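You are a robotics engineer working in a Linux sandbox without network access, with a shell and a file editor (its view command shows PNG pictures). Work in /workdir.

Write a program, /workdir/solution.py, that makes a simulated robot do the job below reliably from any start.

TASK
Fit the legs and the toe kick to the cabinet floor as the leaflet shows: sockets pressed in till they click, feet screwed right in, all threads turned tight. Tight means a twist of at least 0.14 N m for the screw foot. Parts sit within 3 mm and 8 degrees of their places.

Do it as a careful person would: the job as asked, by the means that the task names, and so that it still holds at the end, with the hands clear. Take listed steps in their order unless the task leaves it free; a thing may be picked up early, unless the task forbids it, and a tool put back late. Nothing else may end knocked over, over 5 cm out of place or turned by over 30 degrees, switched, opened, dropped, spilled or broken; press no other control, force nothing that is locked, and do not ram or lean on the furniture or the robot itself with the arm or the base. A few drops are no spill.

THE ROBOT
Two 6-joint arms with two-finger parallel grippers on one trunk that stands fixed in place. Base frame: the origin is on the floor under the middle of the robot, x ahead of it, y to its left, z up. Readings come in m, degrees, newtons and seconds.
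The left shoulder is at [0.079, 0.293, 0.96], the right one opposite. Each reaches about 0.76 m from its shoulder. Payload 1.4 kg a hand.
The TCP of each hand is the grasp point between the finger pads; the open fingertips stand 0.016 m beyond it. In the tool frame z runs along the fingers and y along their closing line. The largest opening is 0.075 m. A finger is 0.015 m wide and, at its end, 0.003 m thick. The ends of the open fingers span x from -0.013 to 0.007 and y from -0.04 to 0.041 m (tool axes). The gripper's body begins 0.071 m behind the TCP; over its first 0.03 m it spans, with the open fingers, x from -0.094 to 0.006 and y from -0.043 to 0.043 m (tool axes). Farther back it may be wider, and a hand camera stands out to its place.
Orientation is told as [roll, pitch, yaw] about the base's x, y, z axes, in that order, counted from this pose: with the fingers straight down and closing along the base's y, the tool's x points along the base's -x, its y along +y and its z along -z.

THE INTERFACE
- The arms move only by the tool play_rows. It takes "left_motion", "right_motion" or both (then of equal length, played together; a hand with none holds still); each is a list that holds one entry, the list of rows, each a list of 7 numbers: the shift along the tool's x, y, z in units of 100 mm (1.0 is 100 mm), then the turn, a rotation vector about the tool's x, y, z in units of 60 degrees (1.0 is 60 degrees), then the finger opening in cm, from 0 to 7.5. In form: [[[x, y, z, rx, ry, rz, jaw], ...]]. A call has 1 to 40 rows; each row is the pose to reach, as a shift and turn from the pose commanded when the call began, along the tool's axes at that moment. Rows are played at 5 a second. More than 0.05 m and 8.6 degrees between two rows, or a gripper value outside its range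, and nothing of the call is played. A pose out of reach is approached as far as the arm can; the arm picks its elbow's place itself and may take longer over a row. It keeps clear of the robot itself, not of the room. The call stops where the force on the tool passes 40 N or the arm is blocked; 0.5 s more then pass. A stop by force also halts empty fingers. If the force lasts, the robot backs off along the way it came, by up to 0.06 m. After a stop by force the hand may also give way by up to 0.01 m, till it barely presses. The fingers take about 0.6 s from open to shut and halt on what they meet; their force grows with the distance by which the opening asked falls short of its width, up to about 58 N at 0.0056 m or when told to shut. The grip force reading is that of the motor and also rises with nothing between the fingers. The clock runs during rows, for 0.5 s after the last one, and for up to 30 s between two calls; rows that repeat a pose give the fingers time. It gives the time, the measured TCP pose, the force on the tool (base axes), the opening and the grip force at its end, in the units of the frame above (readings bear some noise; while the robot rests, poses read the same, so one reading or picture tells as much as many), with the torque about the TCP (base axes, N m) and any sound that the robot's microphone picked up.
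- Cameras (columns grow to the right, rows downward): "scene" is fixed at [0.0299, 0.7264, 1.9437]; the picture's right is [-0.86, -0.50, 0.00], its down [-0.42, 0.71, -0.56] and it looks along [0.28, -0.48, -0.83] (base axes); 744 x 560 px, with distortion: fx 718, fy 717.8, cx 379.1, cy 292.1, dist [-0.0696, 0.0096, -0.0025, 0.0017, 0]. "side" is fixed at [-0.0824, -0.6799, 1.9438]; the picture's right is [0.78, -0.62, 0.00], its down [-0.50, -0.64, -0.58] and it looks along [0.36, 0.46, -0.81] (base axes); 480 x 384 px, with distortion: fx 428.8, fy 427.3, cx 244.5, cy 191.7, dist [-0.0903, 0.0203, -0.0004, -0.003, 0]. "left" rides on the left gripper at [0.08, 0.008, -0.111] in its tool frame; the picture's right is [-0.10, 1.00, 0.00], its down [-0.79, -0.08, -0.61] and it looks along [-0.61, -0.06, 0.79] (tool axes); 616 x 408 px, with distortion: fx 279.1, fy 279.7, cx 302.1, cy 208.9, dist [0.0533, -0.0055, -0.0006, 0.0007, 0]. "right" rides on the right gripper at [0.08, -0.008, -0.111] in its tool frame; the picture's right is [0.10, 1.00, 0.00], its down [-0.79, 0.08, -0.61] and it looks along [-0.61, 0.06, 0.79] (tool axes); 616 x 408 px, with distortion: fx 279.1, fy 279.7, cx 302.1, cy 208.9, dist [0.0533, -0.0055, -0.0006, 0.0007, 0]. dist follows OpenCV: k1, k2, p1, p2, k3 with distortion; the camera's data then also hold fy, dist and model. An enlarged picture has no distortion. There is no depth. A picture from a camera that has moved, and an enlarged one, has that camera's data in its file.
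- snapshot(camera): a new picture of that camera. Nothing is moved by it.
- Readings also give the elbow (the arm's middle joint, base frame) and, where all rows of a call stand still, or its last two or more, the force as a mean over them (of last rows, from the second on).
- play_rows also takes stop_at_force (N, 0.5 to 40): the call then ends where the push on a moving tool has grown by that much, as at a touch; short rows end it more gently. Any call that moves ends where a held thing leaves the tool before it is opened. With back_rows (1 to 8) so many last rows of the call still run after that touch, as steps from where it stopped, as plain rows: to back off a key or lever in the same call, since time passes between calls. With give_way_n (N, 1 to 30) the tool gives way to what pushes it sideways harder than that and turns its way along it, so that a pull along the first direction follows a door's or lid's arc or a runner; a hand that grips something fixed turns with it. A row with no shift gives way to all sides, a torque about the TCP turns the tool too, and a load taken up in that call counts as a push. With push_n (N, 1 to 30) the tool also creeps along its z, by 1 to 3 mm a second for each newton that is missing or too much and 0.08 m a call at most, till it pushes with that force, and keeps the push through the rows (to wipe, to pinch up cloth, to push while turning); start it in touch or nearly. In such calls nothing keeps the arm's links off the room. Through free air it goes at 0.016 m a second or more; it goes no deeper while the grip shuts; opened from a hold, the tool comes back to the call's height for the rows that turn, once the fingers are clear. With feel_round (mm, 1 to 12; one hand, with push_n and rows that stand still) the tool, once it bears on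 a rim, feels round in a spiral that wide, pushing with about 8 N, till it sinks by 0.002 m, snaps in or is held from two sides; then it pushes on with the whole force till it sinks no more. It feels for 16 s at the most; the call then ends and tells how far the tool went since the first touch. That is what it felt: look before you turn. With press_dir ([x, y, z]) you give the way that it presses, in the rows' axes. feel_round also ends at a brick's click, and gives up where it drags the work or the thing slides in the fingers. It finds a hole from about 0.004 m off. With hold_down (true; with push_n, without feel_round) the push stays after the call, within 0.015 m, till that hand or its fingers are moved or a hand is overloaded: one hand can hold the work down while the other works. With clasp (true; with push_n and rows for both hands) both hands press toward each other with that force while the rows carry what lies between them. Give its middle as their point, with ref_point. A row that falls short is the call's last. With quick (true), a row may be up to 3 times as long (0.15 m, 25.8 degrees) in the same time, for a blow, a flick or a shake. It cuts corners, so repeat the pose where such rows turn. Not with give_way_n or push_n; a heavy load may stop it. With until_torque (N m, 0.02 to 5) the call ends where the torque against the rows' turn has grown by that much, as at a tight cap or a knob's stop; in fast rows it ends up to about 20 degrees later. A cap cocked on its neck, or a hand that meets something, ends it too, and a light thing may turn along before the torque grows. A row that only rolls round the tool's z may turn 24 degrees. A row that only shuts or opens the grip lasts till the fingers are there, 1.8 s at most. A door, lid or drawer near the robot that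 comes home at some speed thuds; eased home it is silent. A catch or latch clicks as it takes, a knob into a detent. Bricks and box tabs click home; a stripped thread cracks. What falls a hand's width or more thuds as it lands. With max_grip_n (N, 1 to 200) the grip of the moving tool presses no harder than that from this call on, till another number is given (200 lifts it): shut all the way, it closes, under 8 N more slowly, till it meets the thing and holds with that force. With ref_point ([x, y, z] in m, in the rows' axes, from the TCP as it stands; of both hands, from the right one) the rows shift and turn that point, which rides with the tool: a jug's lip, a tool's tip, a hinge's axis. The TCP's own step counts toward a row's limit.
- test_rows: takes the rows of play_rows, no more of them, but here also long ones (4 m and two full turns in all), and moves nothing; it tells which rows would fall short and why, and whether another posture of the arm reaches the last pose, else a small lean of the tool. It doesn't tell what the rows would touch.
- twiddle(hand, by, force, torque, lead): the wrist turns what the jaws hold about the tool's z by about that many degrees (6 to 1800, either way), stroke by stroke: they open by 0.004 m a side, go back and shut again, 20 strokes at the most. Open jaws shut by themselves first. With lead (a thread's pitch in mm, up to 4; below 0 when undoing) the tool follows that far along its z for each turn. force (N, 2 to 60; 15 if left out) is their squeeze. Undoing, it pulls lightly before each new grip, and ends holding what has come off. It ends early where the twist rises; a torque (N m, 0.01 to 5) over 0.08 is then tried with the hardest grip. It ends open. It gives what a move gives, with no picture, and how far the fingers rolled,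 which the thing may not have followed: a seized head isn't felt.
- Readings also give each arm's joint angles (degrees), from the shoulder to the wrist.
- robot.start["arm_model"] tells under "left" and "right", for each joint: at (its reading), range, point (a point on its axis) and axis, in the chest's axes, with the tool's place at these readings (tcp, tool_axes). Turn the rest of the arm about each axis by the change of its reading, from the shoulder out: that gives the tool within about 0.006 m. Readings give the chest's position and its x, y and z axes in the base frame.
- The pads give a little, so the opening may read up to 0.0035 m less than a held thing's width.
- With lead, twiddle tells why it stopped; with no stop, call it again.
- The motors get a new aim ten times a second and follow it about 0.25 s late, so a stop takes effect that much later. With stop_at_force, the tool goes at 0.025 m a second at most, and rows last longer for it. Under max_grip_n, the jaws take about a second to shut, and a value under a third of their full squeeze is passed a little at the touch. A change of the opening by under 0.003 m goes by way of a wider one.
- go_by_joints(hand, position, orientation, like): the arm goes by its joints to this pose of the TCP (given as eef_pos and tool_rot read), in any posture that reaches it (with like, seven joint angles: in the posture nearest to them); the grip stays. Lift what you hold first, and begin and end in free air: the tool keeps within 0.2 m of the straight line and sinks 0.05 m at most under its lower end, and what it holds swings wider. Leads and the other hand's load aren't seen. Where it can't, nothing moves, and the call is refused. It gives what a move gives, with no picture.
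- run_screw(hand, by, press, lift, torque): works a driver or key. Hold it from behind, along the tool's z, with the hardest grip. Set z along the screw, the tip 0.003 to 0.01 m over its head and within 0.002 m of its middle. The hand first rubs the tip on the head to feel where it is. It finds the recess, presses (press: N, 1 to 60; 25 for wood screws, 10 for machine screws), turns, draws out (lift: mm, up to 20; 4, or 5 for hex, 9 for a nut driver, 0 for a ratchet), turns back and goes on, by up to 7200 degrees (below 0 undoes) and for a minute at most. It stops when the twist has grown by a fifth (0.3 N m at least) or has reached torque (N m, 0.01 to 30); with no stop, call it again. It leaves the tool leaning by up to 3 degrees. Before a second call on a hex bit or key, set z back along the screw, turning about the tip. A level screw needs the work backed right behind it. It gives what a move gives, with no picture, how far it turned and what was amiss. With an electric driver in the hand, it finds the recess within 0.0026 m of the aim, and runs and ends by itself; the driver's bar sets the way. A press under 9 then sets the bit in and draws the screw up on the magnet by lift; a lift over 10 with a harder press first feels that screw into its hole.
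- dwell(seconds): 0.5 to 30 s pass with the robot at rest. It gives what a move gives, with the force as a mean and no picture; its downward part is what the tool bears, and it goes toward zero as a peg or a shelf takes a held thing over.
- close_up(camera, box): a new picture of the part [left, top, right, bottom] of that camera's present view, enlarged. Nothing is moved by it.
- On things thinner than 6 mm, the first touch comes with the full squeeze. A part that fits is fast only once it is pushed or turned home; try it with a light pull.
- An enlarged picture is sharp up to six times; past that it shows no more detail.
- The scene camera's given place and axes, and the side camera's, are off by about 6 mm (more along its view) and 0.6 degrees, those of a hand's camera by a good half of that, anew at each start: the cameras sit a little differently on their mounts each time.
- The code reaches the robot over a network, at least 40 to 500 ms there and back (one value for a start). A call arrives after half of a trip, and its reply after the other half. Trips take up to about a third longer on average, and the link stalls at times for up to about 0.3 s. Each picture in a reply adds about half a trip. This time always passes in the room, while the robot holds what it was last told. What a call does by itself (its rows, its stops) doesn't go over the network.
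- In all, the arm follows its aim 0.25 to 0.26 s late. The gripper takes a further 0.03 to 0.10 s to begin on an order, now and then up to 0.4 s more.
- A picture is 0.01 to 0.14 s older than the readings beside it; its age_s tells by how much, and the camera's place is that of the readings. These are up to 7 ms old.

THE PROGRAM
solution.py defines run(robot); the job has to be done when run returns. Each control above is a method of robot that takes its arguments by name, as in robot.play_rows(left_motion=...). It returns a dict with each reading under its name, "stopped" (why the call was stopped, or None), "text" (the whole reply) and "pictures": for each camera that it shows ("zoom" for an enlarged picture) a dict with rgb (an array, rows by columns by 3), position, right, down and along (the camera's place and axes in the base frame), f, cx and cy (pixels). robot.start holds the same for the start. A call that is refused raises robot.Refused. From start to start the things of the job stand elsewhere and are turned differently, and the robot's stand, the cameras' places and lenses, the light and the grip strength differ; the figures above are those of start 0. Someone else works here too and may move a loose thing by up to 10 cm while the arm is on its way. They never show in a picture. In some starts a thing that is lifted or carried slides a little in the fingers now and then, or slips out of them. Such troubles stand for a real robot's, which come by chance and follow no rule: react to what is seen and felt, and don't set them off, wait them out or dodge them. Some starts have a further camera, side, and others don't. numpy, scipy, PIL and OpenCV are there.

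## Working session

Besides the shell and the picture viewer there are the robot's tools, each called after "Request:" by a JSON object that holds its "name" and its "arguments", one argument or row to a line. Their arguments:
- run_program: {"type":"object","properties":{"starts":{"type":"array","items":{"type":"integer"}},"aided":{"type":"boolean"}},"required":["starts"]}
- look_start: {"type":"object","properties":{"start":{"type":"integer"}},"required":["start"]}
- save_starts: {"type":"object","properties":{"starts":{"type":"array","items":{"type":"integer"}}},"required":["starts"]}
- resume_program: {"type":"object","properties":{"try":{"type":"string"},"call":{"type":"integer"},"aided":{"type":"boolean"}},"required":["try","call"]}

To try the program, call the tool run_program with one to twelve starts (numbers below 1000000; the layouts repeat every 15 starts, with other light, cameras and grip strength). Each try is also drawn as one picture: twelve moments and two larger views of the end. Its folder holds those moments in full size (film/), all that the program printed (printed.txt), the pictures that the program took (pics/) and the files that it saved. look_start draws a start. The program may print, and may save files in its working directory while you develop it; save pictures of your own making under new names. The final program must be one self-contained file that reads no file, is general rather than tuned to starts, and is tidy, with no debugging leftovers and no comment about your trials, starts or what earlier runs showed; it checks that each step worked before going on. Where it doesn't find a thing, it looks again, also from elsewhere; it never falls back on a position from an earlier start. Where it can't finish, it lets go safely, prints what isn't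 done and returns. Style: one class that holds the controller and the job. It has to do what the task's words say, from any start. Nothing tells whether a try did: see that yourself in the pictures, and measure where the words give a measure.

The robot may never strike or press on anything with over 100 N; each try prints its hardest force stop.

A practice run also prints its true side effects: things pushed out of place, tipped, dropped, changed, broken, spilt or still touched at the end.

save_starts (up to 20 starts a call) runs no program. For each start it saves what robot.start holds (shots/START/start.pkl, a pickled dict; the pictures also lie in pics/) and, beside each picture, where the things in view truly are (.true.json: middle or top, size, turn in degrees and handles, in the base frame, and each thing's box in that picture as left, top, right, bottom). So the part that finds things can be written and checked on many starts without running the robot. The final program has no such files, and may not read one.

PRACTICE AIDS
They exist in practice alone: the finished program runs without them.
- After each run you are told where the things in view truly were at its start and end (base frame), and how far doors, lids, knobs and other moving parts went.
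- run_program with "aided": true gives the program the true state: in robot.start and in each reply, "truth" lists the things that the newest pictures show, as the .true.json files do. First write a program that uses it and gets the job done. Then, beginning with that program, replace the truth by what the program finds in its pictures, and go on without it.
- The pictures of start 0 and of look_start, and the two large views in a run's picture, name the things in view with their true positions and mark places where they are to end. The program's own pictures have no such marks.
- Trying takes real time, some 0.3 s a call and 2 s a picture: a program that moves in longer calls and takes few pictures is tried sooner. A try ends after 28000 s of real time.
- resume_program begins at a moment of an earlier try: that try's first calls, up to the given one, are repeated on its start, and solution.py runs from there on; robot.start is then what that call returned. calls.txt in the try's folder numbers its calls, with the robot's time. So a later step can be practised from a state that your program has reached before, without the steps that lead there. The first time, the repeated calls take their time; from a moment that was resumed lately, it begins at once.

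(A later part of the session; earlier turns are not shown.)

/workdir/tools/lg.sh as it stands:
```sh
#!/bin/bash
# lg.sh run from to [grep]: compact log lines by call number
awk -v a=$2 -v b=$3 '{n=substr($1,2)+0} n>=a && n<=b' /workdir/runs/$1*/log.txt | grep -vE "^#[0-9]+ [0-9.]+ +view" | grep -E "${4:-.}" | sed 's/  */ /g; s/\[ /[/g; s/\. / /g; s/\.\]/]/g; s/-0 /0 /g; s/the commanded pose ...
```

Request:
{"name": "run_program", "arguments": {
  "starts": [4,12,8,9,2,10,1,5],
  "aided": true
}}

```text
start 4: the program ran to its end; ended at 320 s after 225 calls; force stops 0; side effects: none; picture: runs/016_start4/film.png
truly, at the start (base frame, m): leg tube middle [0.441, 0.36, 0.785], turned 9.0 degrees; leg tube middle [0.716, 0.162, 0.785], turned 109.0 degrees; leg tube middle [0.447, 0.419, 0.785], turned -121.0 degrees; leg tube middle [0.528, 0.142, 0.785], turned 176.0 degrees; toe kick clip middle [0.747, -0.292, 0.749], turned -91.0 degrees; toe kick clip middle [0.529, -0.516, 0.749], turned 88.0 degrees; toe kick middle [0.679, -0.07, 0.796], turned -90.0 degrees; leg socket middle [0.362, -0.318, 0.758], turned 90.0 degrees; screw foot middle [0.413, -0.398, 0.76], turned -91.0 degrees; leg socket middle [0.357, 0.168, 0.758], turned -116.0 degrees; screw foot middle [0.686, -0.377, 0.761], turned -28.0 degrees; leg socket middle [0.404, -0.513, 0.758], turned 151.0 degrees; screw foot middle [0.622, -0.526, 0.761], turned -90.0 degrees; leg socket middle [0.356, 0.267, 0.758], turned -176.0 degrees; screw foot middle [0.352, -0.401, 0.761], turned -168.0 degrees; holder block middle [0.525, 0.24, 0.752], turned -90.0 degrees
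truly, at the end (base frame, m): leg tube middle [0.441, 0.36, 0.785], turned 9.0 degrees; leg tube middle [0.716, 0.162, 0.785], turned 109.0 degrees; leg tube middle [0.447, 0.419, 0.785], turned -121.0 degrees; leg tube middle [0.573, -0.19, 0.811], turned -180.0 degrees; toe kick clip middle [0.747, -0.292, 0.749], turned -91.0 degrees; toe kick clip middle [0.529, -0.516, 0.749], turned 88.0 degrees; toe kick middle [0.679, -0.07, 0.796], turned -90.0 degrees; leg socket middle [0.362, -0.318, 0.758], turned 90.0 degrees; screw foot middle [0.413, -0.398, 0.76], turned -91.0 degrees; leg socket middle [0.357, 0.168, 0.758], turned -116.0 degrees; screw foot middle [0.686, -0.377, 0.761], turned -28.0 degrees; leg socket middle [0.573, -0.19, 0.768], turned 180.0 degrees; screw foot middle [0.622, -0.526, 0.761], turned -90.0 degrees; leg socket middle [0.356, 0.267, 0.758], turned -176.0 degrees; screw foot middle [0.572, -0.19, 0.857], turned -138.0 degrees; holder block middle [0.525, -0.38, 0.752], turned -90.0 degrees
The legs and the toe kick are fitted.
t 320.4 real 727 cpu 78

start 12: the program ran to its end; ended at 466 s after 316 calls; force stops 0; side effects: none; picture: runs/016_start12/film.png
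truly, at the start (base frame, m): leg tube middle [0.393, 0.347, 0.785], turned 83.0 degrees; leg tube middle [0.579, 0.334, 0.785], turned 157.0 degrees; leg tube middle [0.686, 0.128, 0.785], turned 17.0 degrees; leg tube middle [0.737, 0.21, 0.785], turned 7.0 degrees; toe kick clip middle [0.653, -0.451, 0.749], turned -6.0 degrees; toe kick clip middle [0.637, -0.547, 0.749], turned -59.0 degrees; toe kick middle [0.702, -0.192, 0.796], turned -107.0 degrees; leg socket middle [0.385, -0.349, 0.758], turned -101.0 degrees; screw foot middle [0.741, -0.514, 0.761], turned 45.0 degrees; leg socket middle [0.391, 0.168, 0.758], turned -41.0 degrees; screw foot middle [0.473, -0.36, 0.767], turned 17.0 degrees; leg socket middle [0.363, -0.462, 0.758], turned -95.0 degrees; screw foot middle [0.564, -0.355, 0.767], turned -86.0 degrees; leg socket middle [0.381, 0.259, 0.758], turned 51.0 degrees; screw foot middle [0.42, -0.557, 0.761], turned 113.0 degrees; holder block middle [0.525, 0.19, 0.752], turned -90.0 degrees
truly, at the end (base frame, m): leg tube middle [0.572, -0.241, 0.81], turned 88.0 degrees; leg tube middle [0.579, 0.334, 0.785], turned 157.0 degrees; leg tube middle [0.686, 0.128, 0.785], turned 17.0 degrees; leg tube middle [0.737, 0.21, 0.785], turned 7.0 degrees; toe kick clip middle [0.653, -0.451, 0.749], turned -6.0 degrees; toe kick clip middle [0.637, -0.547, 0.749], turned -59.0 degrees; toe kick middle [0.702, -0.192, 0.796], turned -107.0 degrees; leg socket middle [0.572, -0.241, 0.767], turned -90.0 degrees; screw foot middle [0.741, -0.514, 0.761], turned 45.0 degrees; leg socket middle [0.391, 0.168, 0.758], turned -41.0 degrees; screw foot middle [0.473, -0.36, 0.767], turned 17.0 degrees; leg socket middle [0.363, -0.462, 0.758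], turned -95.0 degrees; screw foot middle [0.564, -0.355, 0.767], turned -86.0 degrees; leg socket middle [0.381, 0.259, 0.758], turned 51.0 degrees; screw foot middle [0.572, -0.241, 0.857], turned 155.0 degrees; holder block middle [0.522, -0.402, 0.752], turned -86.0 degrees
The legs and the toe kick are fitted.
t 465.8 real 881 cpu 29

start 8: the program ran to its end; ended at 360 s after 238 calls; force stops 0; side effects: none; picture: runs/016_start8/film.png
truly, at the start (base frame, m): leg tube middle [0.485, 0.517, 0.785], turned -68.0 degrees; leg tube middle [0.304, 0.512, 0.785], turned 38.0 degrees; leg tube middle [0.666, 0.34, 0.785], turned 170.0 degrees; leg tube middle [0.421, 0.533, 0.785], turned 103.0 degrees; toe kick clip middle [0.709, -0.015, 0.749], turned 179.0 degrees; toe kick clip middle [0.702, -0.199, 0.749], turned -177.0 degrees; toe kick middle [0.631, 0.078, 0.796], turned -94.0 degrees; leg socket middle [0.313, -0.192, 0.758], turned 38.0 degrees; screw foot middle [0.572, -0.353, 0.761], turned 37.0 degrees; leg socket middle [0.32, 0.331, 0.758], turned -113.0 degrees; screw foot middle [0.435, -0.25, 0.767], turned -95.0 degrees; leg socket middle [0.314, -0.299, 0.758], turned -171.0 degrees; screw foot middle [0.588, -0.228, 0.759], turned -125.0 degrees; leg socket middle [0.312, 0.427, 0.758], turned -82.0 degrees; screw foot middle [0.434, -0.357, 0.761], turned 178.0 degrees; holder block middle [0.475, 0.39, 0.752], turned -90.0 degrees
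truly, at the end (base frame, m): leg tube middle [0.485, 0.517, 0.785], turned -68.0 degrees; leg tube middle [0.304, 0.512, 0.785], turned 38.0 degrees; leg tube middle [0.666, 0.34, 0.785], turned 170.0 degrees; leg tube middle [0.523, 0.2, 0.81], turned -1.0 degrees; toe kick clip middle [0.709, -0.015, 0.749], turned 179.0 degrees; toe kick clip middle [0.702, -0.199, 0.749], turned -177.0 degrees; toe kick middle [0.631, 0.078, 0.796], turned -94.0 degrees; leg socket middle [0.313, -0.192, 0.758], turned 38.0 degrees; screw foot middle [0.523, 0.2, 0.857], turned 97.0 degrees; leg socket middle [0.32, 0.331, 0.758], turned -113.0 degrees; screw foot middle [0.435, -0.25, 0.767], turned -95.0 degrees; leg socket middle [0.314, -0.299, 0.758], turned -171.0 degrees; screw foot middle [0.588, -0.228, 0.759], turned -125.0 degrees; leg socket middle [0.523, 0.2, 0.767], turned -90.0 degrees; screw foot middle [0.444, -0.357, 0.76], turned -174.0 degrees; blue lead middle [0.359, 0.68, 0.743]
The legs and the toe kick are fitted.
t 359.8 real 870 cpu 141

start 9: the program ran to its end; ended at 409 s after 235 calls; force stops 0; side effects: none; picture: runs/016_start9/film.png
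truly, at the start (base frame, m): leg tube middle [0.277, 0.327, 0.785], turned -105.0 degrees; leg tube middle [0.444, 0.191, 0.791], turned -89.0 degrees; leg tube middle [0.325, 0.264, 0.785], turned 69.0 degrees; leg tube middle [0.567, 0.357, 0.785], turned -14.0 degrees; toe kick clip middle [0.722, -0.235, 0.749], turned -171.0 degrees; toe kick clip middle [0.382, -0.511, 0.749], turned -54.0 degrees; toe kick middle [0.645, -0.109, 0.796], turned -88.0 degrees; leg socket middle [0.285, -0.293, 0.758], turned 91.0 degrees; screw foot middle [0.368, -0.314, 0.761], turned -155.0 degrees; leg socket middle [0.346, 0.171, 0.758], turned -106.0 degrees; screw foot middle [0.632, -0.376, 0.761], turned -3.0 degrees; leg socket middle [0.315, -0.419, 0.758], turned -100.0 degrees; screw foot middle [0.491, -0.515, 0.761], turned 180.0 degrees; leg socket middle [0.409, 0.39, 0.758], turned -23.0 degrees; screw foot middle [0.764, -0.487, 0.761], turned 107.0 degrees; holder block middle [0.475, -0.38, 0.752], turned -90.0 degrees
truly, at the end (base frame, m): leg tube middle [0.277, 0.327, 0.785], turned -105.0 degrees; leg tube middle [0.444, 0.191, 0.791], turned -89.0 degrees; leg tube middle [0.523, -0.19, 0.811], turned -1.0 degrees; leg tube middle [0.567, 0.357, 0.785], turned -14.0 degrees; toe kick clip middle [0.722, -0.235, 0.749], turned -171.0 degrees; toe kick clip middle [0.382, -0.511, 0.749], turned -54.0 degrees; toe kick middle [0.645, -0.109, 0.796], turned -88.0 degrees; leg socket middle [0.304, -0.33, 0.758], turned 103.0 degrees; screw foot middle [0.368, -0.314, 0.761], turned -155.0 degrees; leg socket middle [0.346, 0.171, 0.758], turned -106.0 degrees; screw foot middle [0.632, -0.376, 0.761], turned -3.0 degrees; leg socket middle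 [0.523, -0.19, 0.768], turned -90.0 degrees; screw foot middle [0.523, -0.19, 0.857], turned -136.0 degrees; leg socket middle [0.409, 0.39, 0.758], turned -23.0 degrees; screw foot middle [0.764, -0.487, 0.761], turned 107.0 degrees; blue lead middle [0.359, 0.53, 0.743]
Setback: the socket isn't where it was seen.
Setback: the foot isn't seen on its leg.
The legs and the toe kick are fitted.
t 409.2 real 784 cpu 75

start 2: the program ran to its end; ended at 353 s after 232 calls; force stops 2, the hardest at 40 N; side effects: none; picture: runs/016_start2/film.png
truly, at the start (base frame, m): leg tube middle [0.651, 0.087, 0.785], turned 50.0 degrees; leg tube middle [0.529, 0.349, 0.785], turned 47.0 degrees; leg tube middle [0.253, 0.206, 0.785], turned -112.0 degrees; leg tube middle [0.682, 0.164, 0.785], turned -117.0 degrees; toe kick clip middle [0.603, -0.398, 0.749], turned -136.0 degrees; toe kick clip middle [0.31, -0.559, 0.749], turned 91.0 degrees; toe kick middle [0.611, -0.134, 0.796], turned -100.0 degrees; leg socket middle [0.238, -0.392, 0.758], turned 20.0 degrees; screw foot middle [0.583, -0.512, 0.761], turned 40.0 degrees; leg socket middle [0.286, 0.134, 0.758], turned -112.0 degrees; screw foot middle [0.326, -0.385, 0.761], turned -137.0 degrees; leg socket middle [0.28, -0.475, 0.758], turned -90.0 degrees; screw foot middle [0.44, -0.556, 0.761], turned 76.0 degrees; leg socket middle [0.411, 0.355, 0.758], turned 67.0 degrees; screw foot middle [0.47, -0.475, 0.767], turned -90.0 degrees; holder block middle [0.425, 0.19, 0.752], turned -90.0 degrees
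truly, at the end (base frame, m): leg tube middle [0.651, 0.087, 0.785], turned 50.0 degrees; leg tube middle [0.529, 0.349, 0.785], turned 47.0 degrees; leg tube middle [0.476, -0.003, 0.812], turned 180.0 degrees; leg tube middle [0.682, 0.164, 0.785], turned -117.0 degrees; toe kick clip middle [0.603, -0.398, 0.749], turned -136.0 degrees; toe kick clip middle [0.31, -0.559, 0.749], turned 91.0 degrees; toe kick middle [0.611, -0.134, 0.796], turned -100.0 degrees; leg socket middle [0.238, -0.392, 0.758], turned 20.0 degrees; screw foot middle [0.583, -0.512, 0.761], turned 40.0 degrees; leg socket middle [0.286, 0.134, 0.758], turned -112.0 degrees; screw foot middle [0.326, -0.385, 0.761], turned -137.0 degrees; leg socket middle [0.475, 0.0, 0.769], turned -90.0 degrees; screw foot middle [0.477, -0.006, 0.859], turned 165.0 degrees; leg socket middle [0.411, 0.355, 0.758], turned 67.0 degrees; screw foot middle [0.47, -0.475, 0.767], turned -90.0 degrees; holder block middle [0.425, -0.43, 0.752], turned -90.0 degrees
Setback: the right arm was stopped: stopped in row 15 (right hand): the held thing left the tool; the commanded pose is now the measured one.
Setback: the foot isn't seen on its tube.
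Setback: the foot isn't seen on its tube.
Setback: the foot isn't seen on its tube.
Not done: leg.
the right arm was stopped: stopped in row 2 (right hand): the force on the tool passed its limit at 40 N (the readings are from after the stop); the commanded pose is now the measured one
t 352.9 real 639 cpu 47

start 10: the program ran to its end; ended at 352 s after 209 calls; force stops 0; side effects: none; picture: runs/016_start10/film.png
truly, at the start (base frame, m): leg tube middle [0.351, 0.421, 0.785], turned 176.0 degrees; leg tube middle [0.467, 0.415, 0.785], turned 122.0 degrees; leg tube middle [0.492, 0.197, 0.785], turned 89.0 degrees; leg tube middle [0.552, 0.202, 0.785], turned 56.0 degrees; toe kick clip middle [0.515, -0.288, 0.749], turned -140.0 degrees; toe kick clip middle [0.612, -0.203, 0.749], turned -40.0 degrees; toe kick middle [0.534, -0.036, 0.796], turned -94.0 degrees; leg socket middle [0.235, -0.253, 0.758], turned -120.0 degrees; screw foot middle [0.198, -0.467, 0.761], turned 79.0 degrees; leg socket middle [0.233, 0.237, 0.758], turned 149.0 degrees; screw foot middle [0.386, -0.463, 0.761], turned -74.0 degrees; leg socket middle [0.228, -0.382, 0.758], turned 31.0 degrees; screw foot middle [0.542, -0.443, 0.761], turned 176.0 degrees; leg socket middle [0.227, 0.388, 0.758], turned 96.0 degrees; screw foot middle [0.667, -0.319, 0.761], turned -72.0 degrees; holder block middle [0.375, -0.33, 0.752], turned -90.0 degrees
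truly, at the end (base frame, m): leg tube middle [0.351, 0.421, 0.785], turned 176.0 degrees; leg tube middle [0.467, 0.415, 0.785], turned 122.0 degrees; leg tube middle [0.423, 0.1, 0.811], turned 89.0 degrees; leg tube middle [0.552, 0.202, 0.785], turned 56.0 degrees; toe kick clip middle [0.515, -0.288, 0.749], turned -140.0 degrees; toe kick clip middle [0.612, -0.203, 0.749], turned -40.0 degrees; toe kick middle [0.534, -0.036, 0.796], turned -94.0 degrees; leg socket middle [0.235, -0.253, 0.758], turned -120.0 degrees; screw foot middle [0.198, -0.467, 0.761], turned 79.0 degrees; leg socket middle [0.233, 0.237, 0.758], turned 149.0 degrees; screw foot middle [0.423, 0.1, 0.857], turned -2.0 degrees; leg socket middle [0.228, -0.382, 0.758], turned 31.0 degrees; screw foot middle [0.542, -0.443, 0.761], turned 176.0 degrees; leg socket middle [0.423, 0.1, 0.768], turned 0.0 degrees; screw foot middle [0.667, -0.319, 0.761], turned -72.0 degrees; blue lead middle [0.258, 0.58, 0.743]
The legs and the toe kick are fitted.
t 352.0 real 671 cpu 50

start 1: the program ran to its end; ended at 379 s after 215 calls; force stops 0; side effects: none; picture: runs/016_start1/film.png
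truly, at the start (base frame, m): leg tube middle [0.381, 0.374, 0.785], turned -94.0 degrees; leg tube middle [0.327, 0.367, 0.785], turned 7.0 degrees; leg tube middle [0.574, 0.223, 0.785], turned 175.0 degrees; leg tube middle [0.532, 0.164, 0.785], turned -171.0 degrees; toe kick clip middle [0.703, -0.497, 0.749], turned 161.0 degrees; toe kick clip middle [0.616, -0.446, 0.749], turned -1.0 degrees; toe kick middle [0.622, -0.068, 0.796], turned -91.0 degrees; leg socket middle [0.277, -0.309, 0.758], turned -94.0 degrees; screw foot middle [0.389, -0.302, 0.767], turned -92.0 degrees; leg socket middle [0.285, 0.183, 0.758], turned 7.0 degrees; screw foot middle [0.43, -0.504, 0.761], turned -1.0 degrees; leg socket middle [0.268, -0.403, 0.758], turned 86.0 degrees; screw foot middle [0.603, -0.338, 0.761], turned 154.0 degrees; leg socket middle [0.277, 0.269, 0.758], turned -78.0 degrees; screw foot middle [0.347, -0.503, 0.761], turned 42.0 degrees; holder block middle [0.425, 0.24, 0.752], turned -90.0 degrees
truly, at the end (base frame, m): leg tube middle [0.381, 0.374, 0.785], turned -94.0 degrees; leg tube middle [0.327, 0.367, 0.785], turned 7.0 degrees; leg tube middle [0.574, 0.223, 0.785], turned 175.0 degrees; leg tube middle [0.473, 0.05, 0.811], turned 178.0 degrees; toe kick clip middle [0.703, -0.497, 0.749], turned 161.0 degrees; toe kick clip middle [0.616, -0.446, 0.749], turned -1.0 degrees; toe kick middle [0.622, -0.068, 0.796], turned -91.0 degrees; leg socket middle [0.277, -0.309, 0.758], turned -94.0 degrees; screw foot middle [0.389, -0.302, 0.767], turned -92.0 degrees; leg socket middle [0.285, 0.183, 0.758], turned 7.0 degrees; screw foot middle [0.473, 0.05, 0.857], turned 73.0 degrees; leg socket middle [0.268, -0.403, 0.758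], turned 86.0 degrees; screw foot middle [0.603, -0.338, 0.761], turned 154.0 degrees; leg socket middle [0.473, 0.05, 0.768], turned -90.0 degrees; screw foot middle [0.347, -0.503, 0.761], turned 42.0 degrees; blue lead middle [0.309, 0.53, 0.743]
The legs and the toe kick are fitted.
t 378.6 real 744 cpu 84

start 5: the program ran to its end; ended at 317 s after 209 calls; force stops 0; side effects: none; picture: runs/016_start5/film.png
truly, at the start (base frame, m): leg tube middle [0.373, 0.399, 0.785], turned 103.0 degrees; leg tube middle [0.294, 0.396, 0.785], turned -15.0 degrees; leg tube middle [0.575, 0.17, 0.785], turned 124.0 degrees; leg tube middle [0.641, 0.196, 0.785], turned 138.0 degrees; toe kick clip middle [0.534, -0.395, 0.749], turned 5.0 degrees; toe kick clip middle [0.667, -0.401, 0.749], turned -166.0 degrees; toe kick middle [0.607, -0.115, 0.796], turned -90.0 degrees; leg socket middle [0.241, -0.321, 0.758], turned -59.0 degrees; screw foot middle [0.37, -0.32, 0.767], turned -91.0 degrees; leg socket middle [0.285, 0.176, 0.758], turned -63.0 degrees; screw foot middle [0.244, -0.509, 0.761], turned -158.0 degrees; leg socket middle [0.256, -0.427, 0.758], turned -90.0 degrees; screw foot middle [0.46, -0.321, 0.767], turned -91.0 degrees; leg socket middle [0.283, 0.309, 0.758], turned 64.0 degrees; screw foot middle [0.377, -0.512, 0.761], turned -124.0 degrees; holder block middle [0.425, 0.24, 0.752], turned -90.0 degrees
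truly, at the end (base frame, m): leg tube middle [0.373, 0.399, 0.785], turned 103.0 degrees; leg tube middle [0.294, 0.396, 0.785], turned -15.0 degrees; leg tube middle [0.473, -0.19, 0.811], turned 90.0 degrees; leg tube middle [0.641, 0.196, 0.785], turned 138.0 degrees; toe kick clip middle [0.534, -0.395, 0.749], turned 5.0 degrees; toe kick clip middle [0.667, -0.401, 0.749], turned -166.0 degrees; toe kick middle [0.607, -0.115, 0.796], turned -90.0 degrees; leg socket middle [0.473, -0.19, 0.768], turned 0.0 degrees; screw foot middle [0.37, -0.32, 0.767], turned -91.0 degrees; leg socket middle [0.285, 0.176, 0.758], turned -63.0 degrees; screw foot middle [0.244, -0.509, 0.761], turned -158.0 degrees; leg socket middle [0.256, -0.427, 0.758], turned -90.0 degrees; screw foot middle [0.46, -0.321, 0.767], turned -91.0 degrees; leg socket middle [0.283, 0.309, 0.758], turned 64.0 degrees; screw foot middle [0.473, -0.19, 0.857], turned -79.0 degrees; blue lead middle [0.309, 0.53, 0.743]
The legs and the toe kick are fitted.
t 317.1 real 631 cpu 60
```

```bash
cd /workdir; for n in 4 12; do echo == $n; a=$(grep -n "STEP 4 x screw\|STEP leg" runs/016_start$n/log.txt | tail -1 | sed 's/.*#\([0-9]*\).*/\1/'); W=200 tools/lg.sh 016_start$n $a 999 | awk '/FOLD/{exit} {print}' | sed "s/TRUE \([a-z]*\) .*'w foot', /TRUE \1 foot /" | grep -v "fit[0-9]" | head -90; done
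```

```text
== 4
#114 166.4 STEP leg real 451 cpu 77
#115 168.0 r travel<screw 4 tcp [72.7 -121.4 172.7] off [-0.9 -1.7 -3.9 0.1 0.5 0.1] F [5.2 1.8 0.7] T [-0.02 0.08 0.02] gap 75.0 0.0
#116 168.0 TRUE see foot [0.573, -0.19, 0.872], -138.0, 0)]
#117 168.0 HEIGHT 109.53 [78.29 -118.86]
#118 169.7 r screw 4 tcp [74.7 -119.9 150.1] off [1.7 0.1 5 -0.1 -0.4 -0.4] F [-4.2 -1.3 0.1] T [0.01 -0.01 0.08] gap 75.0 0.1
#119 171.6 r swing<spin_foot 7 tcp [76.5 -121.1 148.1] off [0.7 1.9 2.9 -0.3 -0.7 0 ] F [-12.9 -1.3 -2.4] T [-0.02 -0.09 -0.08] gap 75.0 0.1
#120 173.8 r set_gap<grip_foot 1 tcp [75.7 -120.7 146.1] off [-0.1 2.3 0.9 -0.2 -0.3 0.2] F [-2.9 0.3 0.1] T [0.02 -0.04 0.02] gap 53.0 10.3
#121 176.8 r swing<spin_foot 12 tcp [74 -119.1 144.4] off [-0.7 -2.7 2.1 -0.3 -0.1 0.5] F [-6.3 -2 0.3] T [-0.03 -0.02 0.05] gap 53.0 10.3
#122 177.5 r open_hand<open_hand 1 tcp [74.5 -119.2 145 ] off [0.8 -1 1.2 0 -0.1 -0.1] F [4.6 1.9 1.9] T [-0.01 0.11 0.04] gap 53.0 10.1
#123 178.5 r set_gap<open_hand 1 tcp [73.1 -119.9 142 ] off [-0.6 -1.8 -1.8 -0.2 0 -0.1] F [2.3 0.4 0.8] T [-0.01 0.04 0.02] gap 74.9 0.0
#124 178.5 TRUE open foot [0.573, -0.19, 0.87], 88.0, 0)]
#125 181.5 r swing<spin_foot 12 tcp [76.7 -120.9 147.9] off [0.9 2.1 4.6 -0.2 -0.8 0.1] F [7.1 0 1.3] T [0.02 0.05 0 ] gap 74.9 0.0
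#126 183.7 r set_gap<grip_foot 1 tcp [75.2 -121.9 142.1] off [-0.6 1 -1.2 -0.2 0 0.2] F [4.7 1.2 1.9] T [-0.04 0 -0.03] gap 52.8 10.0
#127 186.6 r swing<spin_foot 12 tcp [74.6 -117.7 140.4] off [-0.1 -1.3 0 0.1 0.1 0.2] F [-4.4 -1.4 -0.2] T [0.04 -0.02 0.02] gap 52.8 10.1
#128 187.4 r open_hand<open_hand 1 tcp [74.7 -117.6 140.4] off [0.2 -0.9 0.4 0 0 0 ] F [-4.4 -2.3 1.1] T [0.04 -0.07 0.04] gap 52.8 10.2
#129 188.8 r set_gap<open_hand 1 tcp [74.5 -117.9 139.8] off [0 -1.2 -0.3 0 0.2 -0.1] F [1.2 0.7 0.6] T [-0.02 0.02 -0.01] gap 74.9 0.1
#130 188.8 TRUE open foot [0.573, -0.19, 0.868], -47.0, 0)]
#131 191.8 r swing<spin_foot 12 tcp [76.8 -121.1 145.6] off [1 1.9 4.2 -0.2 -0.6 0.1] F [-4.3 1 -0.6] T [0 -0.05 -0.03] gap 74.9 0.1
#132 194.0 r set_gap<grip_foot 1 tcp [75.9 -120.8 144.8] off [0.1 2.1 3.4 -0.2 -0.4 0.1] F [5.1 0.9 2.2] T [-0.03 0.06 -0.04] gap 52.8 10.9
#133 196.9 r swing<spin_foot 12 tcp [74.5 -119.3 142.9] off [-0.1 -2.9 4.3 -0.5 -0.4 0.4] F [-2.4 -0.5 0.2] T [-0.05 0.01 0.02] gap 52.8 10.7
#134 197.7 r open_hand<open_hand 1 tcp [74.2 -119.5 142.7] off [-0.1 -1 0.4 0 -0.2 0.1] F [6.9 1.4 1.8] T [-0.03 0.08 0.05] gap 52.8 10.9
#135 199.1 r set_gap<open_hand 1 tcp [74.1 -119.5 143.8] off [-0.2 -1.1 1.5 0 -0.1 0 ] F [-2.2 0 -0.6] T [0.02 -0.03 0 ] gap 74.9 0.1
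#136 199.1 TRUE open foot [0.573, -0.19, 0.867], 179.0, 0)]
#137 202.1 r swing<spin_foot 12 tcp [76.4 -122.1 142.5] off [0.6 0.9 2.9 -0.2 -0.8 0.2] F [-4.9 -0.4 -1.7] T [-0.02 -0.07 0 ] gap 74.9 0.1
#138 204.3 r set_gap<grip_foot 1 tcp [75.6 -122.1 140.2] off [-0.2 0.9 0.7 -0.2 -0.2 0.1] F [1.2 1.2 -0.6] T [-0.01 -0.04 -0.03] gap 52.6 10.5
#139 207.2 r swing<spin_foot 12 tcp [74.1 -118.2 138.5] off [-0.6 -1.8 1.8 -0.2 0.1 0.2] F [-3.1 -0.9 -0.1] T [0.01 -0.01 0.01] gap 52.6 10.7
#140 208.0 r open_hand<open_hand 1 tcp [74.2 -118.2 139 ] off [0.2 -1 0.9 0 0 -0.1] F [8.7 1.5 -0.1] T [0.03 0.06 0.01] gap 52.6 10.2
#141 209.0 r set_gap<open_hand 1 tcp [73.3 -118.6 135.6] off [-0.7 -1.3 -2.5 -0.1 0.1 0 ] F [-10.6 -3.6 -2.7] T [0.06 -0.09 0.01] gap 74.7 0.1
#142 209.0 TRUE open foot [0.573, -0.19, 0.865], 45.0, 0)]
#143 212.0 r swing<spin_foot 12 tcp [76.2 -121.5 142.1] off [0.4 1.4 4.4 -0.5 -0.7 -0.1] F [-4.7 0 -0.9] T [0.02 -0.06 -0.02] gap 74.7 0.1
#144 214.2 r set_gap<grip_foot 1 tcp [75.4 -121.6 138.9] off [-0.4 1.4 1.3 -0.1 -0.1 0.1] F [3.1 0.2 2 ] T [-0.03 0.01 0.02] gap 52.8 11.0
#145 217.1 r swing<spin_foot 12 tcp [74.7 -118.8 137.1] off [0 -2.4 2.3 -0.2 0.1 0.2] F [-5.5 -1.7 -0.7] T [0.01 -0.01 0.04] gap 52.8 10.8
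#146 217.9 r open_hand<open_hand 1 tcp [74.8 -118.8 137.5] off [0.2 -0.9 0.8 0 0 -0.1] F [-3.1 -0.5 1.5] T [-0.02 -0.05 0.05] gap 52.8 11.1
#147 218.9 r set_gap<open_hand 1 tcp [74.1 -118.9 134.5] off [-0.5 -1 -2.2 -0.2 0 -0.1] F [-0.5 -1.3 -0.2] T [0 -0.01 0 ] gap 74.9 0.0
#148 218.9 TRUE open foot [0.573, -0.19, 0.863], -90.0, 0)]
#149 221.9 r swing<spin_foot 12 tcp [76.6 -121.3 140.1] off [0.8 1.7 4.3 -0.3 -0.6 0.1] F [-3.7 1 -1.4] T [0.02 -0.02 0.01] gap 74.9 0.0
#150 224.1 r set_gap<grip_foot 1 tcp [75.4 -121.2 138.7] off [-0.4 1.8 3 -0.3 -0.2 0 ] F [2 0.1 2.4] T [-0.03 0.02 0 ] gap 52.6 10.4
#151 227.0 r swing<spin_foot 12 tcp [74.2 -118.9 136.9] off [-0.5 -2.5 4 -0.4 -0.2 0.4] F [-2.5 -1.1 0.3] T [0.05 -0.02 0.06] gap 52.6 10.3
#152 227.8 r open_hand<open_hand 1 tcp [74.6 -118.4 137.9] off [0.5 -0.4 1.4 -0.1 -0.1 0 ] F [11 3.8 2.1] T [0.05 0.13 0 ] gap 52.6 10.4
#153 228.7 r set_gap<open_hand 1 tcp [73.8 -118.8 135.2] off [-0.3 -0.8 -1.3 -0.1 0 0 ] F [-0.3 -1.1 0.4] T [0.01 0.01 0.03] gap 74.7 0.1
#154 228.7 TRUE open foot [0.573, -0.19, 0.861], 137.0, 0)]
#155 231.9 r swing<spin_foot 12 tcp [76.1 -120.8 136.5] off [0.3 2.2 2.6 -0.3 -0.5 0.1] F [-8.6 -0.4 -1 ] T [0.01 -0.09 -0.04] gap 74.7 0.1
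#156 234.2 r set_gap<grip_foot 1 tcp [75.4 -121 133.7] off [-0.4 1.9 -0.3 -0.3 -0.1 0.2] F [2.1 0.2 1.9] T [-0.04 -0.01 0.03] gap 52.6 14.6
#157 237.2 r swing<spin_foot 12 tcp [74.8 -118.8 131.9] off [0.1 -2.4 0.9 -0.1 -0.2 0.3] F [-3.7 -1.1 0.1] T [0.04 -0.02 0.07] gap 52.6 14.7
#158 238.0 r open_hand<open_hand 1 tcp [75 -119 132.3] off [0.5 -1.1 1 0 0 0 ] F [8 2.4 0.1] T [-0.03 0.09 -0.02] gap 52.6 14.7
#159 238.9 r set_gap<open_hand 1 tcp [73.9 -119.2 129.5] off [-0.6 -1.2 -1.8 -0.1 0.1 0 ] F [-0.8 0.6 -0.1] T [0 0.01 0.03] gap 74.7 0.1
#160 238.9 TRUE open foot [0.573, -0.19, 0.859], 2.0, 0)]
#161 242.0 r swing<spin_foot 12 tcp [77 -122.1 135.6] off [1.2 0.9 3.6 -0.3 -0.7 -0.1] F [-12.6 -1.1 -2 ] T [-0.01 -0.06 -0.03] gap 74.7 0.0
#162 244.1 r set_gap<grip_foot 1 tcp [76.3 -121.9 135.9] off [0.5 1.1 3.9 -0.3 -0.5 0 ] F [4.4 0.3 2.8] T [0 0.03 0 ] gap 52.8 11.4
#163 247.1 r swing<spin_foot 12 tcp [73.7 -119 133.7] off [-0.9 -2.6 4.5 -0.7 0.2 0.9] F [-5 -1.8 0.8] T [-0.06 0.02 0.23] gap 52.8 11.5
#164 247.9 r open_hand<open_hand 1 tcp [73.7 -119.2 133.7] off [0.1 -1.1 0.3 -0.2 0.1 0.4] F [-11.4 -3.8 -2.6] T [-0.07 -0.09 0.12] gap 52.8 11.9
#165 248.9 r set_gap<open_hand 1 tcp [74.3 -119.1 134.5] off [0.7 -1 1.1 -0.2 0 0.3] F [-1.6 -0.9 0.2] T [0.04 0.01 0.03] gap 74.9 0.2
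#166 248.9 TRUE open foot [0.573, -0.19, 0.857], -129.0, 0)]
#167 251.0 r swing<spin_foot 7 tcp [71.7 -117.6 127.8] off [-1.3 2.5 -2.3 -0.3 0 0 ] F [-2.5 -0.4 0.2] T [-0.01 0.09 -0.02] gap 74.9 0.1
#168 252.5 r screw 5 tcp [72.2 -118.9 175.5] off [-0.8 1.2 -1.1 -0.3 0 -0.1] F [-1.4 0.1 -0.7] T [0.03 -0.03 -0.04] gap 74.9 0.1
#169 252.5 TRUE see foot [0.573, -0.19, 0.857], -129.0, 0)]
#170 252.5 HEIGHT 93.79 [77.96 -119.55]
#171 254.2 r screw 4 tcp [75.3 -118.8 137.3] off [2.4 1.6 7.8 0.2 -0.9 0.2] F [-0.3 0.5 0.8] T [-0.03 0 -0.02] gap 74.9 0.1
#172 255.8 r swing<tighten 5 tcp [74.4 -120.7 130.7] off [0.5 1.7 1.3 0.2 -0.2 -0.1] F [-0.5 -0.3 0.3] T [-0.01 0.01 -0.02] gap 74.9 0.1
#173 257.3 r set_gap<grip_foot 1 tcp [74.3 -120.8 130.5] off [0.4 1.5 1.1 0.3 -0.2 0.1] F [-0.3 1.2 1.1] T [-0.02 -0.03 0 ] gap 52.2 56.0
#174 258.2 r tighten<screw 2 tcp [74.8 -120.9 130.4] off [1.1 1.2 1.9 0.4 0 1.4] F [2.3 0.2 2.4] T [-0.08 0.05 0.22] gap 52.2 55.7
#175 258.2 TRUE step foot [0.573, -0.191, 0.857], -132.0, 0)]
#176 259.3 r tighten<screw 2 tcp [74.3 -121.8 130 ] off [0.7 0.2 1.6 0.5 -0.2 1.6] F [2.4 1.8 1.7] T [-0.07 0.11 0.26] gap 52.2 56.1
#177 259.3 TRUE step foot [0.573, -0.191, 0.857], -136.0, 0)]
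#178 260.3 r tighten<screw 2 tcp [74.6 -121.5 130 ] off [1.2 0.2 1.5 0.5 -0.1 1.7] F [1.6 0.7 1.5] T [-0.05 0.05 0.28] gap 52.2 55.5
#179 260.3 TRUE step foot [0.573, -0.191, 0.857], -139.0, 0)]
#180 261.4 r tighten<screw 2 tcp [74.6 -121.2 129.7] off [1.3 0.4 1.3 0.2 -0.2 2.7] F [0.9 -0.2 1.9] T [-0.06 0.03 0.45] gap 52.2 56.2
#181 261.4 TRUE step foot [0.573, -0.19, 0.857], -142.0, 0)]
#182 262.5 r tighten<screw 2 tcp [74.1 -120.5 130 ] off [1 0.8 1.6 -0.1 -0.4 4.8] F [3.5 -0.4 2.6] T [0.12 0.31 0.88] gap 52.2 56.3
#183 262.5 TRUE step foot [0.572, -0.19, 0.857], -144.0, 0)]
#184 263.3 r open_hand<open_hand 1 tcp [73.6 -120 129.9] off [-0.2 -0.3 -0.4 0 -0.1 2.1] F [-6.1 -1.6 -0.1] T [-0.01 0 0.31] gap 52.2 55.9
#185 264.3 r set_gap<open_hand 1 tcp [73.6 -119.1 130.1] off [-0.3 0.6 -0.2 0.3 0.1 0.9] F [-1.2 -1 -0.1] T [0.02 -0.02 0.08] gap 75.0 0.0
#186 264.3 TRUE open foot [0.572, -0.19, 0.857], -138.0, 0)]
#187 265.7 r swing<tighten 4 tcp [71.8 -122.3 123.2] off [-1 -1.9 -6.2 0.1 0.6 0.1] F [-0.8 -0.1 -0.4] T [-0.02 -0.03 0.03] gap 75.0 0.0
#187 265.7 RESULT tighten True
#188 267.3 r screw 5 tcp [71.9 -121.9 168.4] off [-1 -1.5 -8.2 0.1 0.7 0.1] F [-1.3 -0.5 -1.8] T [0.01 -0.03 0.01] gap 75.0 0.0
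#189 267.3 TRUE see foot [0.572, -0.19, 0.857], -138.0, 0)]
#190 267.3 HEIGHT 94.19 [77.6 -118.88]
#191 268.4 r let_go<work 1 tcp [71.3 -122.1 166.2] off [-0.4 -0.7 -2.9 0 0.1 0 ] F [11 2.4 1.1] T [-0.03 0.11 -0.02] gap 75.0 0.1
#192 269.1 r set_gap<let_go 1 tcp [70.8 -122.3 165.6] off [-0.9 -0.9 -3.5 -0.1 0.3 -0.1] F [2.4 -0.4 1.4] T [-0.02 0.04 -0.01] gap 75.0 0.0
#193 270.1 r let_go<work 2 tcp [71.7 -121.8 180.2] off [-0.1 -0.6 -3.3 0 0 0 ] F [-1 -0.3 0.3] T [0.03 -0.02 0 ] gap 75.0 0.0
#194 273.6 r travel<park 15 tcp [-334.8 -413.7 252.1] off [1 -1.4 -0.6 -0.4 -0.1 -0.1] F [1 -0.9 0.2] T [-0.06 -0.02 0.02] gap 75.0 0.1
#195 276.4 r travel<run 11 tcp [19.5 -546.7 228.3] off [-2.6 0.4 2.1 0.2 0 -0.2] F [-0.9 0.8 -1 ] T [0.03 0.03 0.03] gap 75.0 0.0
#196 278.4 r run<<module> 7 tcp [86.6 -594.9 153.5] off [-2.7 -0.2 0.9 0 -0.1 -0.3] F [7.1 -5.4 1.3] T [0.03 0.02 -0.01] gap 75.0 0.0
== 12
#210 300.2 STEP leg real 616 cpu 28
#211 302.1 r travel<screw 4 tcp [73.3 -122.4 173.3] off [-0.4 -2.8 -3.3 0 0.7 0.1] F [3.1 0.2 0.8] T [-0.03 0.04 0.04] gap 74.9 0.2
#212 302.1 TRUE see foot [0.572, -0.241, 0.872], 157.0, 0)]
#213 302.1 HEIGHT 110.51 [78.12 -119.39]
#214 304.2 r screw 4 tcp [73.2 -120.6 149 ] off [0.3 -0.4 2.9 0.1 -0.4 -0.2] F [0.9 0.4 1.4] T [0.03 0.01 0.04] gap 74.9 0.0
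#215 306.3 r swing<spin_foot 7 tcp [76.4 -119.9 150.7] off [0.9 3.3 4.6 -0.3 -0.9 0.2] F [-5.6 -0.2 -1 ] T [0.02 -0.08 -0.02] gap 74.9 0.0
#216 308.6 r set_gap<grip_foot 1 tcp [74.8 -120.2 147.4] off [-0.8 3 1.3 -0.3 -0.2 0.2] F [2.6 0.4 0.4] T [0.02 0.01 0 ] gap 52.8 9.1
#217 311.7 r swing<spin_foot 12 tcp [75.3 -120.2 145.8] off [0.5 -3.6 2.5 -0.4 -0.5 0 ] F [1.5 0.3 -0.2] T [0.05 0.02 0.05] gap 52.8 9.3
#218 312.6 r open_hand<open_hand 1 tcp [74.7 -120.5 145.5] off [-0.2 -1.3 -0.1 -0.1 -0.1 0 ] F [3.4 0 1.3] T [0.04 0.07 0.03] gap 52.8 9.1
#219 313.7 r set_gap<open_hand 1 tcp [74.6 -120.5 145.4] off [-0.4 -1.3 -0.2 -0.1 -0.1 0 ] F [2.2 0.2 0.3] T [0.01 0 0.03] gap 74.9 0.0
#220 313.7 TRUE open foot [0.572, -0.241, 0.87], 22.0, 0)]
#221 317.0 r swing<spin_foot 12 tcp [77.3 -121 149.4] off [1.7 2.2 5.2 -0.2 -1 0.2] F [-6.2 -0.7 -1.6] T [0 -0.06 -0.04] gap 74.9 0.0
#222 319.5 r set_gap<grip_foot 1 tcp [75.3 -121.1 146.1] off [-0.3 2.1 1.9 -0.2 -0.2 0.1] F [-2.3 0 0.1] T [0 -0.01 0 ] gap 52.8 15.3
#223 322.6 r swing<spin_foot 12 tcp [75 -120.4 144.1] off [0.2 -3.8 2.7 -0.4 0 -0.2] F [-8.7 -3.4 -3.3] T [0 -0.06 0.1 ] gap 52.8 14.8
#224 323.6 r open_hand<open_hand 1 tcp [74.7 -120.2 144.5] off [0 -0.8 0.6 -0.2 -0.3 0 ] F [9.4 1.9 1.2] T [0.07 0.14 0.04] gap 52.8 15.2
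#225 324.7 r set_gap<open_hand 1 tcp [74.8 -120.2 143.9] off [0.1 -0.8 0 -0.2 -0.2 0 ] F [3.1 0.3 0.9] T [0 0.05 0.01] gap 74.9 0.1
#226 324.7 TRUE open foot [0.572, -0.241, 0.868], -112.0, 0)]
#227 328.1 r swing<spin_foot 12 tcp [76.9 -120.3 147.5] off [1.4 2.9 5.1 -0.3 -0.7 0.2] F [-2.7 0.6 -0.6] T [-0.01 -0.04 0.01] gap 74.9 0.1
#228 330.9 r set_gap<grip_foot 1 tcp [75.6 -120.2 144 ] off [0 3 1.7 -0.1 -0.1 0.1] F [-0.5 1 -0.2] T [-0.02 0 0.01] gap 52.4 11.1
#229 334.1 r swing<spin_foot 12 tcp [74.8 -120.8 142.1] off [0 -4.3 2.6 -0.3 -0.4 0.2] F [-3.3 -0.5 -0.6] T [-0.05 -0.03 0.03] gap 52.4 10.3
#230 334.9 r open_hand<open_hand 1 tcp [74.2 -121.4 142.2] off [-0.3 -1.6 0.3 -0.2 -0.2 -0.1] F [3.8 1.3 1.1] T [0.04 0.05 0 ] gap 52.4 10.6
#231 336.0 r set_gap<open_hand 1 tcp [75.4 -121.1 144.4] off [0.9 -1.3 2.4 -0.1 -0.3 -0.1] F [-1.1 -0.9 -1.5] T [-0.01 -0.05 -0.01] gap 74.5 0.1
#232 336.0 TRUE open foot [0.572, -0.241, 0.867], 113.0, 0)]
#233 339.4 r swing<spin_foot 12 tcp [76.2 -119.9 145.4] off [0.6 3.3 4.9 -0.4 -0.7 0.1] F [0.7 0.1 0.7] T [-0.01 -0.01 0.02] gap 74.5 0.0
#234 341.6 r set_gap<grip_foot 1 tcp [75.5 -120.5 144.3] off [-0.1 2.7 3.8 0.1 -0.4 0.1] F [2.4 0.2 1.6] T [0.02 -0.03 -0.01] gap 52.8 11.1
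#235 344.7 r swing<spin_foot 12 tcp [74.8 -120.1 142.1] off [0.1 -3.6 4.5 -0.7 -0.5 0.3] F [-0.1 -1.1 1.3] T [-0.01 0.05 0.04] gap 52.8 10.4
#236 345.7 r open_hand<open_hand 1 tcp [74.3 -120.3 142.9] off [-0.2 -1.2 0.9 -0.2 -0.1 0 ] F [11.4 2.3 2 ] T [0.08 0.21 0.09] gap 52.8 10.7
#237 346.8 r set_gap<open_hand 1 tcp [73.4 -120.7 141.7] off [-1.2 -1.6 -0.3 -0.3 0.1 0 ] F [2.4 0 -0.9] T [-0.03 0.02 0 ] gap 74.9 0.1
#238 346.8 TRUE open foot [0.572, -0.241, 0.865], -21.0, 0)]
#239 350.2 r swing<spin_foot 12 tcp [76 -120.2 143.1] off [0.4 2.9 4.5 -0.3 -0.7 0 ] F [-3.4 0.3 -0.5] T [-0.03 0.01 -0.01] gap 74.9 0.0
#240 352.5 r set_gap<grip_foot 1 tcp [74.9 -120.8 141.7] off [-0.7 2.4 3.1 -0.2 -0.1 0 ] F [-1.1 1.4 -0.5] T [0.03 0 -0.01] gap 52.8 10.7
#241 355.6 r swing<spin_foot 12 tcp [74.6 -120.2 139.7] off [-0.1 -3.6 3.9 -0.5 -0.6 0 ] F [-3.5 -0.7 -1.9] T [0.02 0.03 0.01] gap 52.8 10.4
#242 356.4 r open_hand<open_hand 1 tcp [74.7 -120.2 140.2] off [0.3 -1.1 0.7 -0.2 -0.2 -0.1] F [5.3 0.4 1.6] T [0.02 0.12 0.02] gap 52.8 10.4
#243 357.5 r set_gap<open_hand 1 tcp [74.5 -120.1 140.1] off [0.2 -1 0.6 -0.2 -0.1 0 ] F [2.7 2.1 -0.3] T [-0.01 0.04 -0.01] gap 74.9 0.1
#244 357.5 TRUE open foot [0.572, -0.241, 0.863], -155.0, 0)]
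#245 360.9 r swing<spin_foot 12 tcp [77.1 -120.7 142.5] off [1.5 2.4 5.7 -0.2 -1 0 ] F [6.3 0.9 0.4] T [-0.05 0.04 -0.01] gap 74.9 0.1
#246 363.2 r set_gap<grip_foot 1 tcp [75.5 -121.4 138.4] off [-0.1 1.8 1.7 -0.3 -0.1 0.1] F [9.8 0.6 0.4] T [-0.01 0.09 -0.05] gap 52.8 10.7
#247 366.3 r swing<spin_foot 12 tcp [74.7 -119.8 135.4] off [0 -3.2 1.5 -0.2 -0.3 -0.2] F [-3.2 -0.2 0 ] T [0.01 0.01 0.05] gap 52.8 10.5
#248 367.2 r open_hand<open_hand 1 tcp [74.4 -120.2 135 ] off [-0.1 -1.4 -0.2 -0.1 -0.1 -0.1] F [1 0 1.6] T [0.03 0.07 0.02] gap 52.8 10.5
#249 368.2 r set_gap<open_hand 1 tcp [74.2 -120.2 135 ] off [-0.3 -1.5 -0.2 -0.1 -0.1 0 ] F [1.6 0.7 -0.1] T [-0.02 0.02 0.02] gap 74.9 0.1
#250 368.2 TRUE open foot [0.572, -0.241, 0.861], 70.0, 0)]
#251 371.7 r swing<spin_foot 12 tcp [75.8 -120.3 139.8] off [0.2 2.9 4.9 -0.4 -0.7 0.1] F [-2.8 -0.1 -1.6] T [0.01 -0.04 0.02] gap 74.9 0.0
#252 374.4 r set_gap<grip_foot 1 tcp [74.7 -121.4 135.7] off [-0.9 1.8 0.8 0 -0.2 0 ] F [-11 0.1 -0.2] T [-0.01 -0.06 -0.09] gap 52.4 15.1
#253 377.5 r swing<spin_foot 12 tcp [75.3 -119.7 133.6] off [0.6 -3.2 1.6 -0.4 -0.2 -0.3] F [-4.1 -1.3 -1.8] T [0.02 -0.01 0.02] gap 52.4 14.8
#254 378.4 r open_hand<open_hand 1 tcp [75.3 -120.2 134.1] off [0.2 -1.5 0.6 -0.2 -0.2 -0.2] F [0.8 1 -0.9] T [0.05 0.03 0.04] gap 52.4 14.8
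#255 379.4 r set_gap<open_hand 1 tcp [74.9 -120.3 133.6] off [-0.1 -1.7 0.1 -0.3 -0.1 -0.2] F [-0.3 -0.5 -0.8] T [0.01 0.02 0.03] gap 74.5 0.0
#256 379.4 TRUE open foot [0.572, -0.241, 0.859], -65.0, 0)]
#257 382.8 r swing<spin_foot 12 tcp [76.1 -118.7 138.7] off [0.5 4.5 5.7 -0.2 -0.9 0.1] F [5.1 0.5 1.3] T [0.08 -0.06 0.02] gap 74.5 0.1
#258 385.3 r set_gap<grip_foot 1 tcp [75.7 -120.7 137 ] off [0.1 2.4 4 -0.3 -0.5 0.1] F [2.5 0.5 0.5] T [0 -0.03 0 ] gap 52.4 14.5
#259 388.4 r swing<spin_foot 12 tcp [74 -120.6 135 ] off [-0.7 -4 4.9 -0.5 -0.2 0.8] F [-3.4 -0.5 -1.4] T [-0.05 -0.04 0.19] gap 52.4 14.3
#260 389.3 r open_hand<open_hand 1 tcp [73.9 -120.6 135.7] off [0.2 -1.1 0.8 -0.1 -0.1 0.4] F [5.5 2 1 ] T [0.01 0.08 0.12] gap 52.4 14.8
#261 390.4 r set_gap<open_hand 1 tcp [73.8 -120.7 135.1] off [0 -1.1 0.3 -0.1 -0.1 0.2] F [0.9 0.4 -0.8] T [0.01 0.03 0.02] gap 74.5 0.2
#262 390.4 TRUE open foot [0.572, -0.241, 0.857], 164.0, 0)]
#263 392.8 r swing<spin_foot 7 tcp [71.3 -117.3 129.7] off [-1.7 2.8 -1.5 -0.2 0.5 -0.1] F [2 0.5 -0.2] T [0 0.03 -0.05] gap 74.5 0.0
#264 394.4 r screw 5 tcp [72.3 -117.5 174.3] off [-0.7 2.6 -2.4 -0.2 0.1 -0.2] F [0.2 -0.2 -0.3] T [0 -0.05 -0.04] gap 74.5 0.1
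#265 394.4 TRUE see foot [0.572, -0.241, 0.857], 164.0, 0)]
#266 394.4 HEIGHT 95.34 [78.73 -119.71]
#267 396.6 r screw 4 tcp [74.1 -119.6 140.7] off [0.8 0.7 9.7 0 -0.8 0.1] F [1 0.3 0.4] T [0 0.02 -0.01] gap 74.5 0.0
#268 398.3 r swing<tighten 5 tcp [74.8 -121.3 133.5] off [0.6 1 2.6 0.1 -0.7 0.3] F [-0.9 0.5 0 ] T [-0.01 0 -0.04] gap 74.5 0.1
#269 399.9 r set_gap<grip_foot 1 tcp [74.4 -121.1 133.7] off [0.2 1.2 2.7 0.2 -0.5 0.3] F [-2.3 -0.3 -0.7] T [0.01 -0.04 -0.01] gap 52.1 55.8
#270 400.9 r tighten<screw 2 tcp [74.3 -122 133.1] off [0.3 0 3.1 0.2 -0.6 1.3] F [2.5 0.1 3.2] T [-0.1 0.04 0.24] gap 52.1 56.1
#271 400.9 TRUE step foot [0.573, -0.242, 0.857], 161.0, 1)]
#272 402.3 r tighten<screw 2 tcp [74.3 -122.7 133.1] off [0.4 -0.8 3.1 0.1 -0.5 1.9] F [0.4 0.4 1.2] T [-0.04 0.06 0.26] gap 52.1 56.0
#273 402.3 TRUE step foot [0.573, -0.242, 0.857], 158.0, 1)]
#274 403.6 r tighten<screw 2 tcp [74.3 -122.6 133 ] off [0.6 -1 3 0 -0.6 1.9] F [2.1 0.2 2.2] T [-0.1 0.03 0.28] gap 52.1 55.6
#275 403.6 TRUE step foot [0.573, -0.241, 0.857], 154.0, 1)]
#276 404.9 r tighten<screw 2 tcp [74 -124.1 132.6] off [0.4 -2.6 2.7 -0.2 -0.7 3.6] F [-5.9 -1.6 1.1] T [-0.1 -0.02 0.61] gap 52.1 56.1
#277 404.9 TRUE step foot [0.572, -0.241, 0.857], 152.0, 0)]
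#278 406.1 r open_hand<open_hand 1 tcp [73.7 -123.2 133 ] off [-0.3 -0.3 0.2 -0.1 -0.2 1.5] F [-4.7 -1.6 -0.5] T [-0.07 -0.02 0.17] gap 52.1 55.9
#279 407.3 r set_gap<open_hand 1 tcp [73.6 -123.5 131.1] off [-0.4 -0.6 -1.7 -0.1 -0.2 1 ] F [7.6 1.8 0.2] T [-0.07 0.08 0.02] gap 74.9 0.0
#280 407.3 TRUE open foot [0.572, -0.241, 0.857], 155.0, 0)]
#281 409.3 r swing<tighten 4 tcp [71.6 -122.8 126 ] off [-1.7 -2.5 -4.9 -0.1 0.4 0.3] F [0.5 -0.2 -0.3] T [0.03 0 0.04] gap 74.9 0.1
#281 409.3 RESULT tighten True
#282 411.0 r screw 5 tcp [73.5 -122.1 171.1] off [0.2 -1.8 -5.5 -0.1 0.2 0.3] F [-0.4 -0.3 -1.5] T [-0.01 0 0.02] gap 74.9 0.1
#283 411.0 TRUE see foot [0.572, -0.241, 0.857], 155.0, 0)]
#284 411.0 HEIGHT 95.00 [78.37 -119.32]
#285 415.4 r travel<park 15 tcp [-326.3 -367.8 251.4] off [0.6 -1.5 0.6 -0.3 0.1 0.3] F [1.4 -1.4 1.1] T [-0.01 0.06 -0.03] gap 74.9 0.0
#286 418.2 r travel<run 11 tcp [23.5 -503.5 229.7] off [-2.3 -1.7 3.3 -0.1 0 -0.4] F [-1.1 0.3 0.3] T [0.05 0.02 -0.01] gap 74.9 0.1
#287 420.5 r run<<module> 7 tcp [89.3 -551.9 152.2] off [-3.3 -1.6 -1.3 0.1 0.3 -0.4] F [-10.5 7.1 -1.4] T [-0.05 -0.09 0.06] gap 74.9 0.1
```

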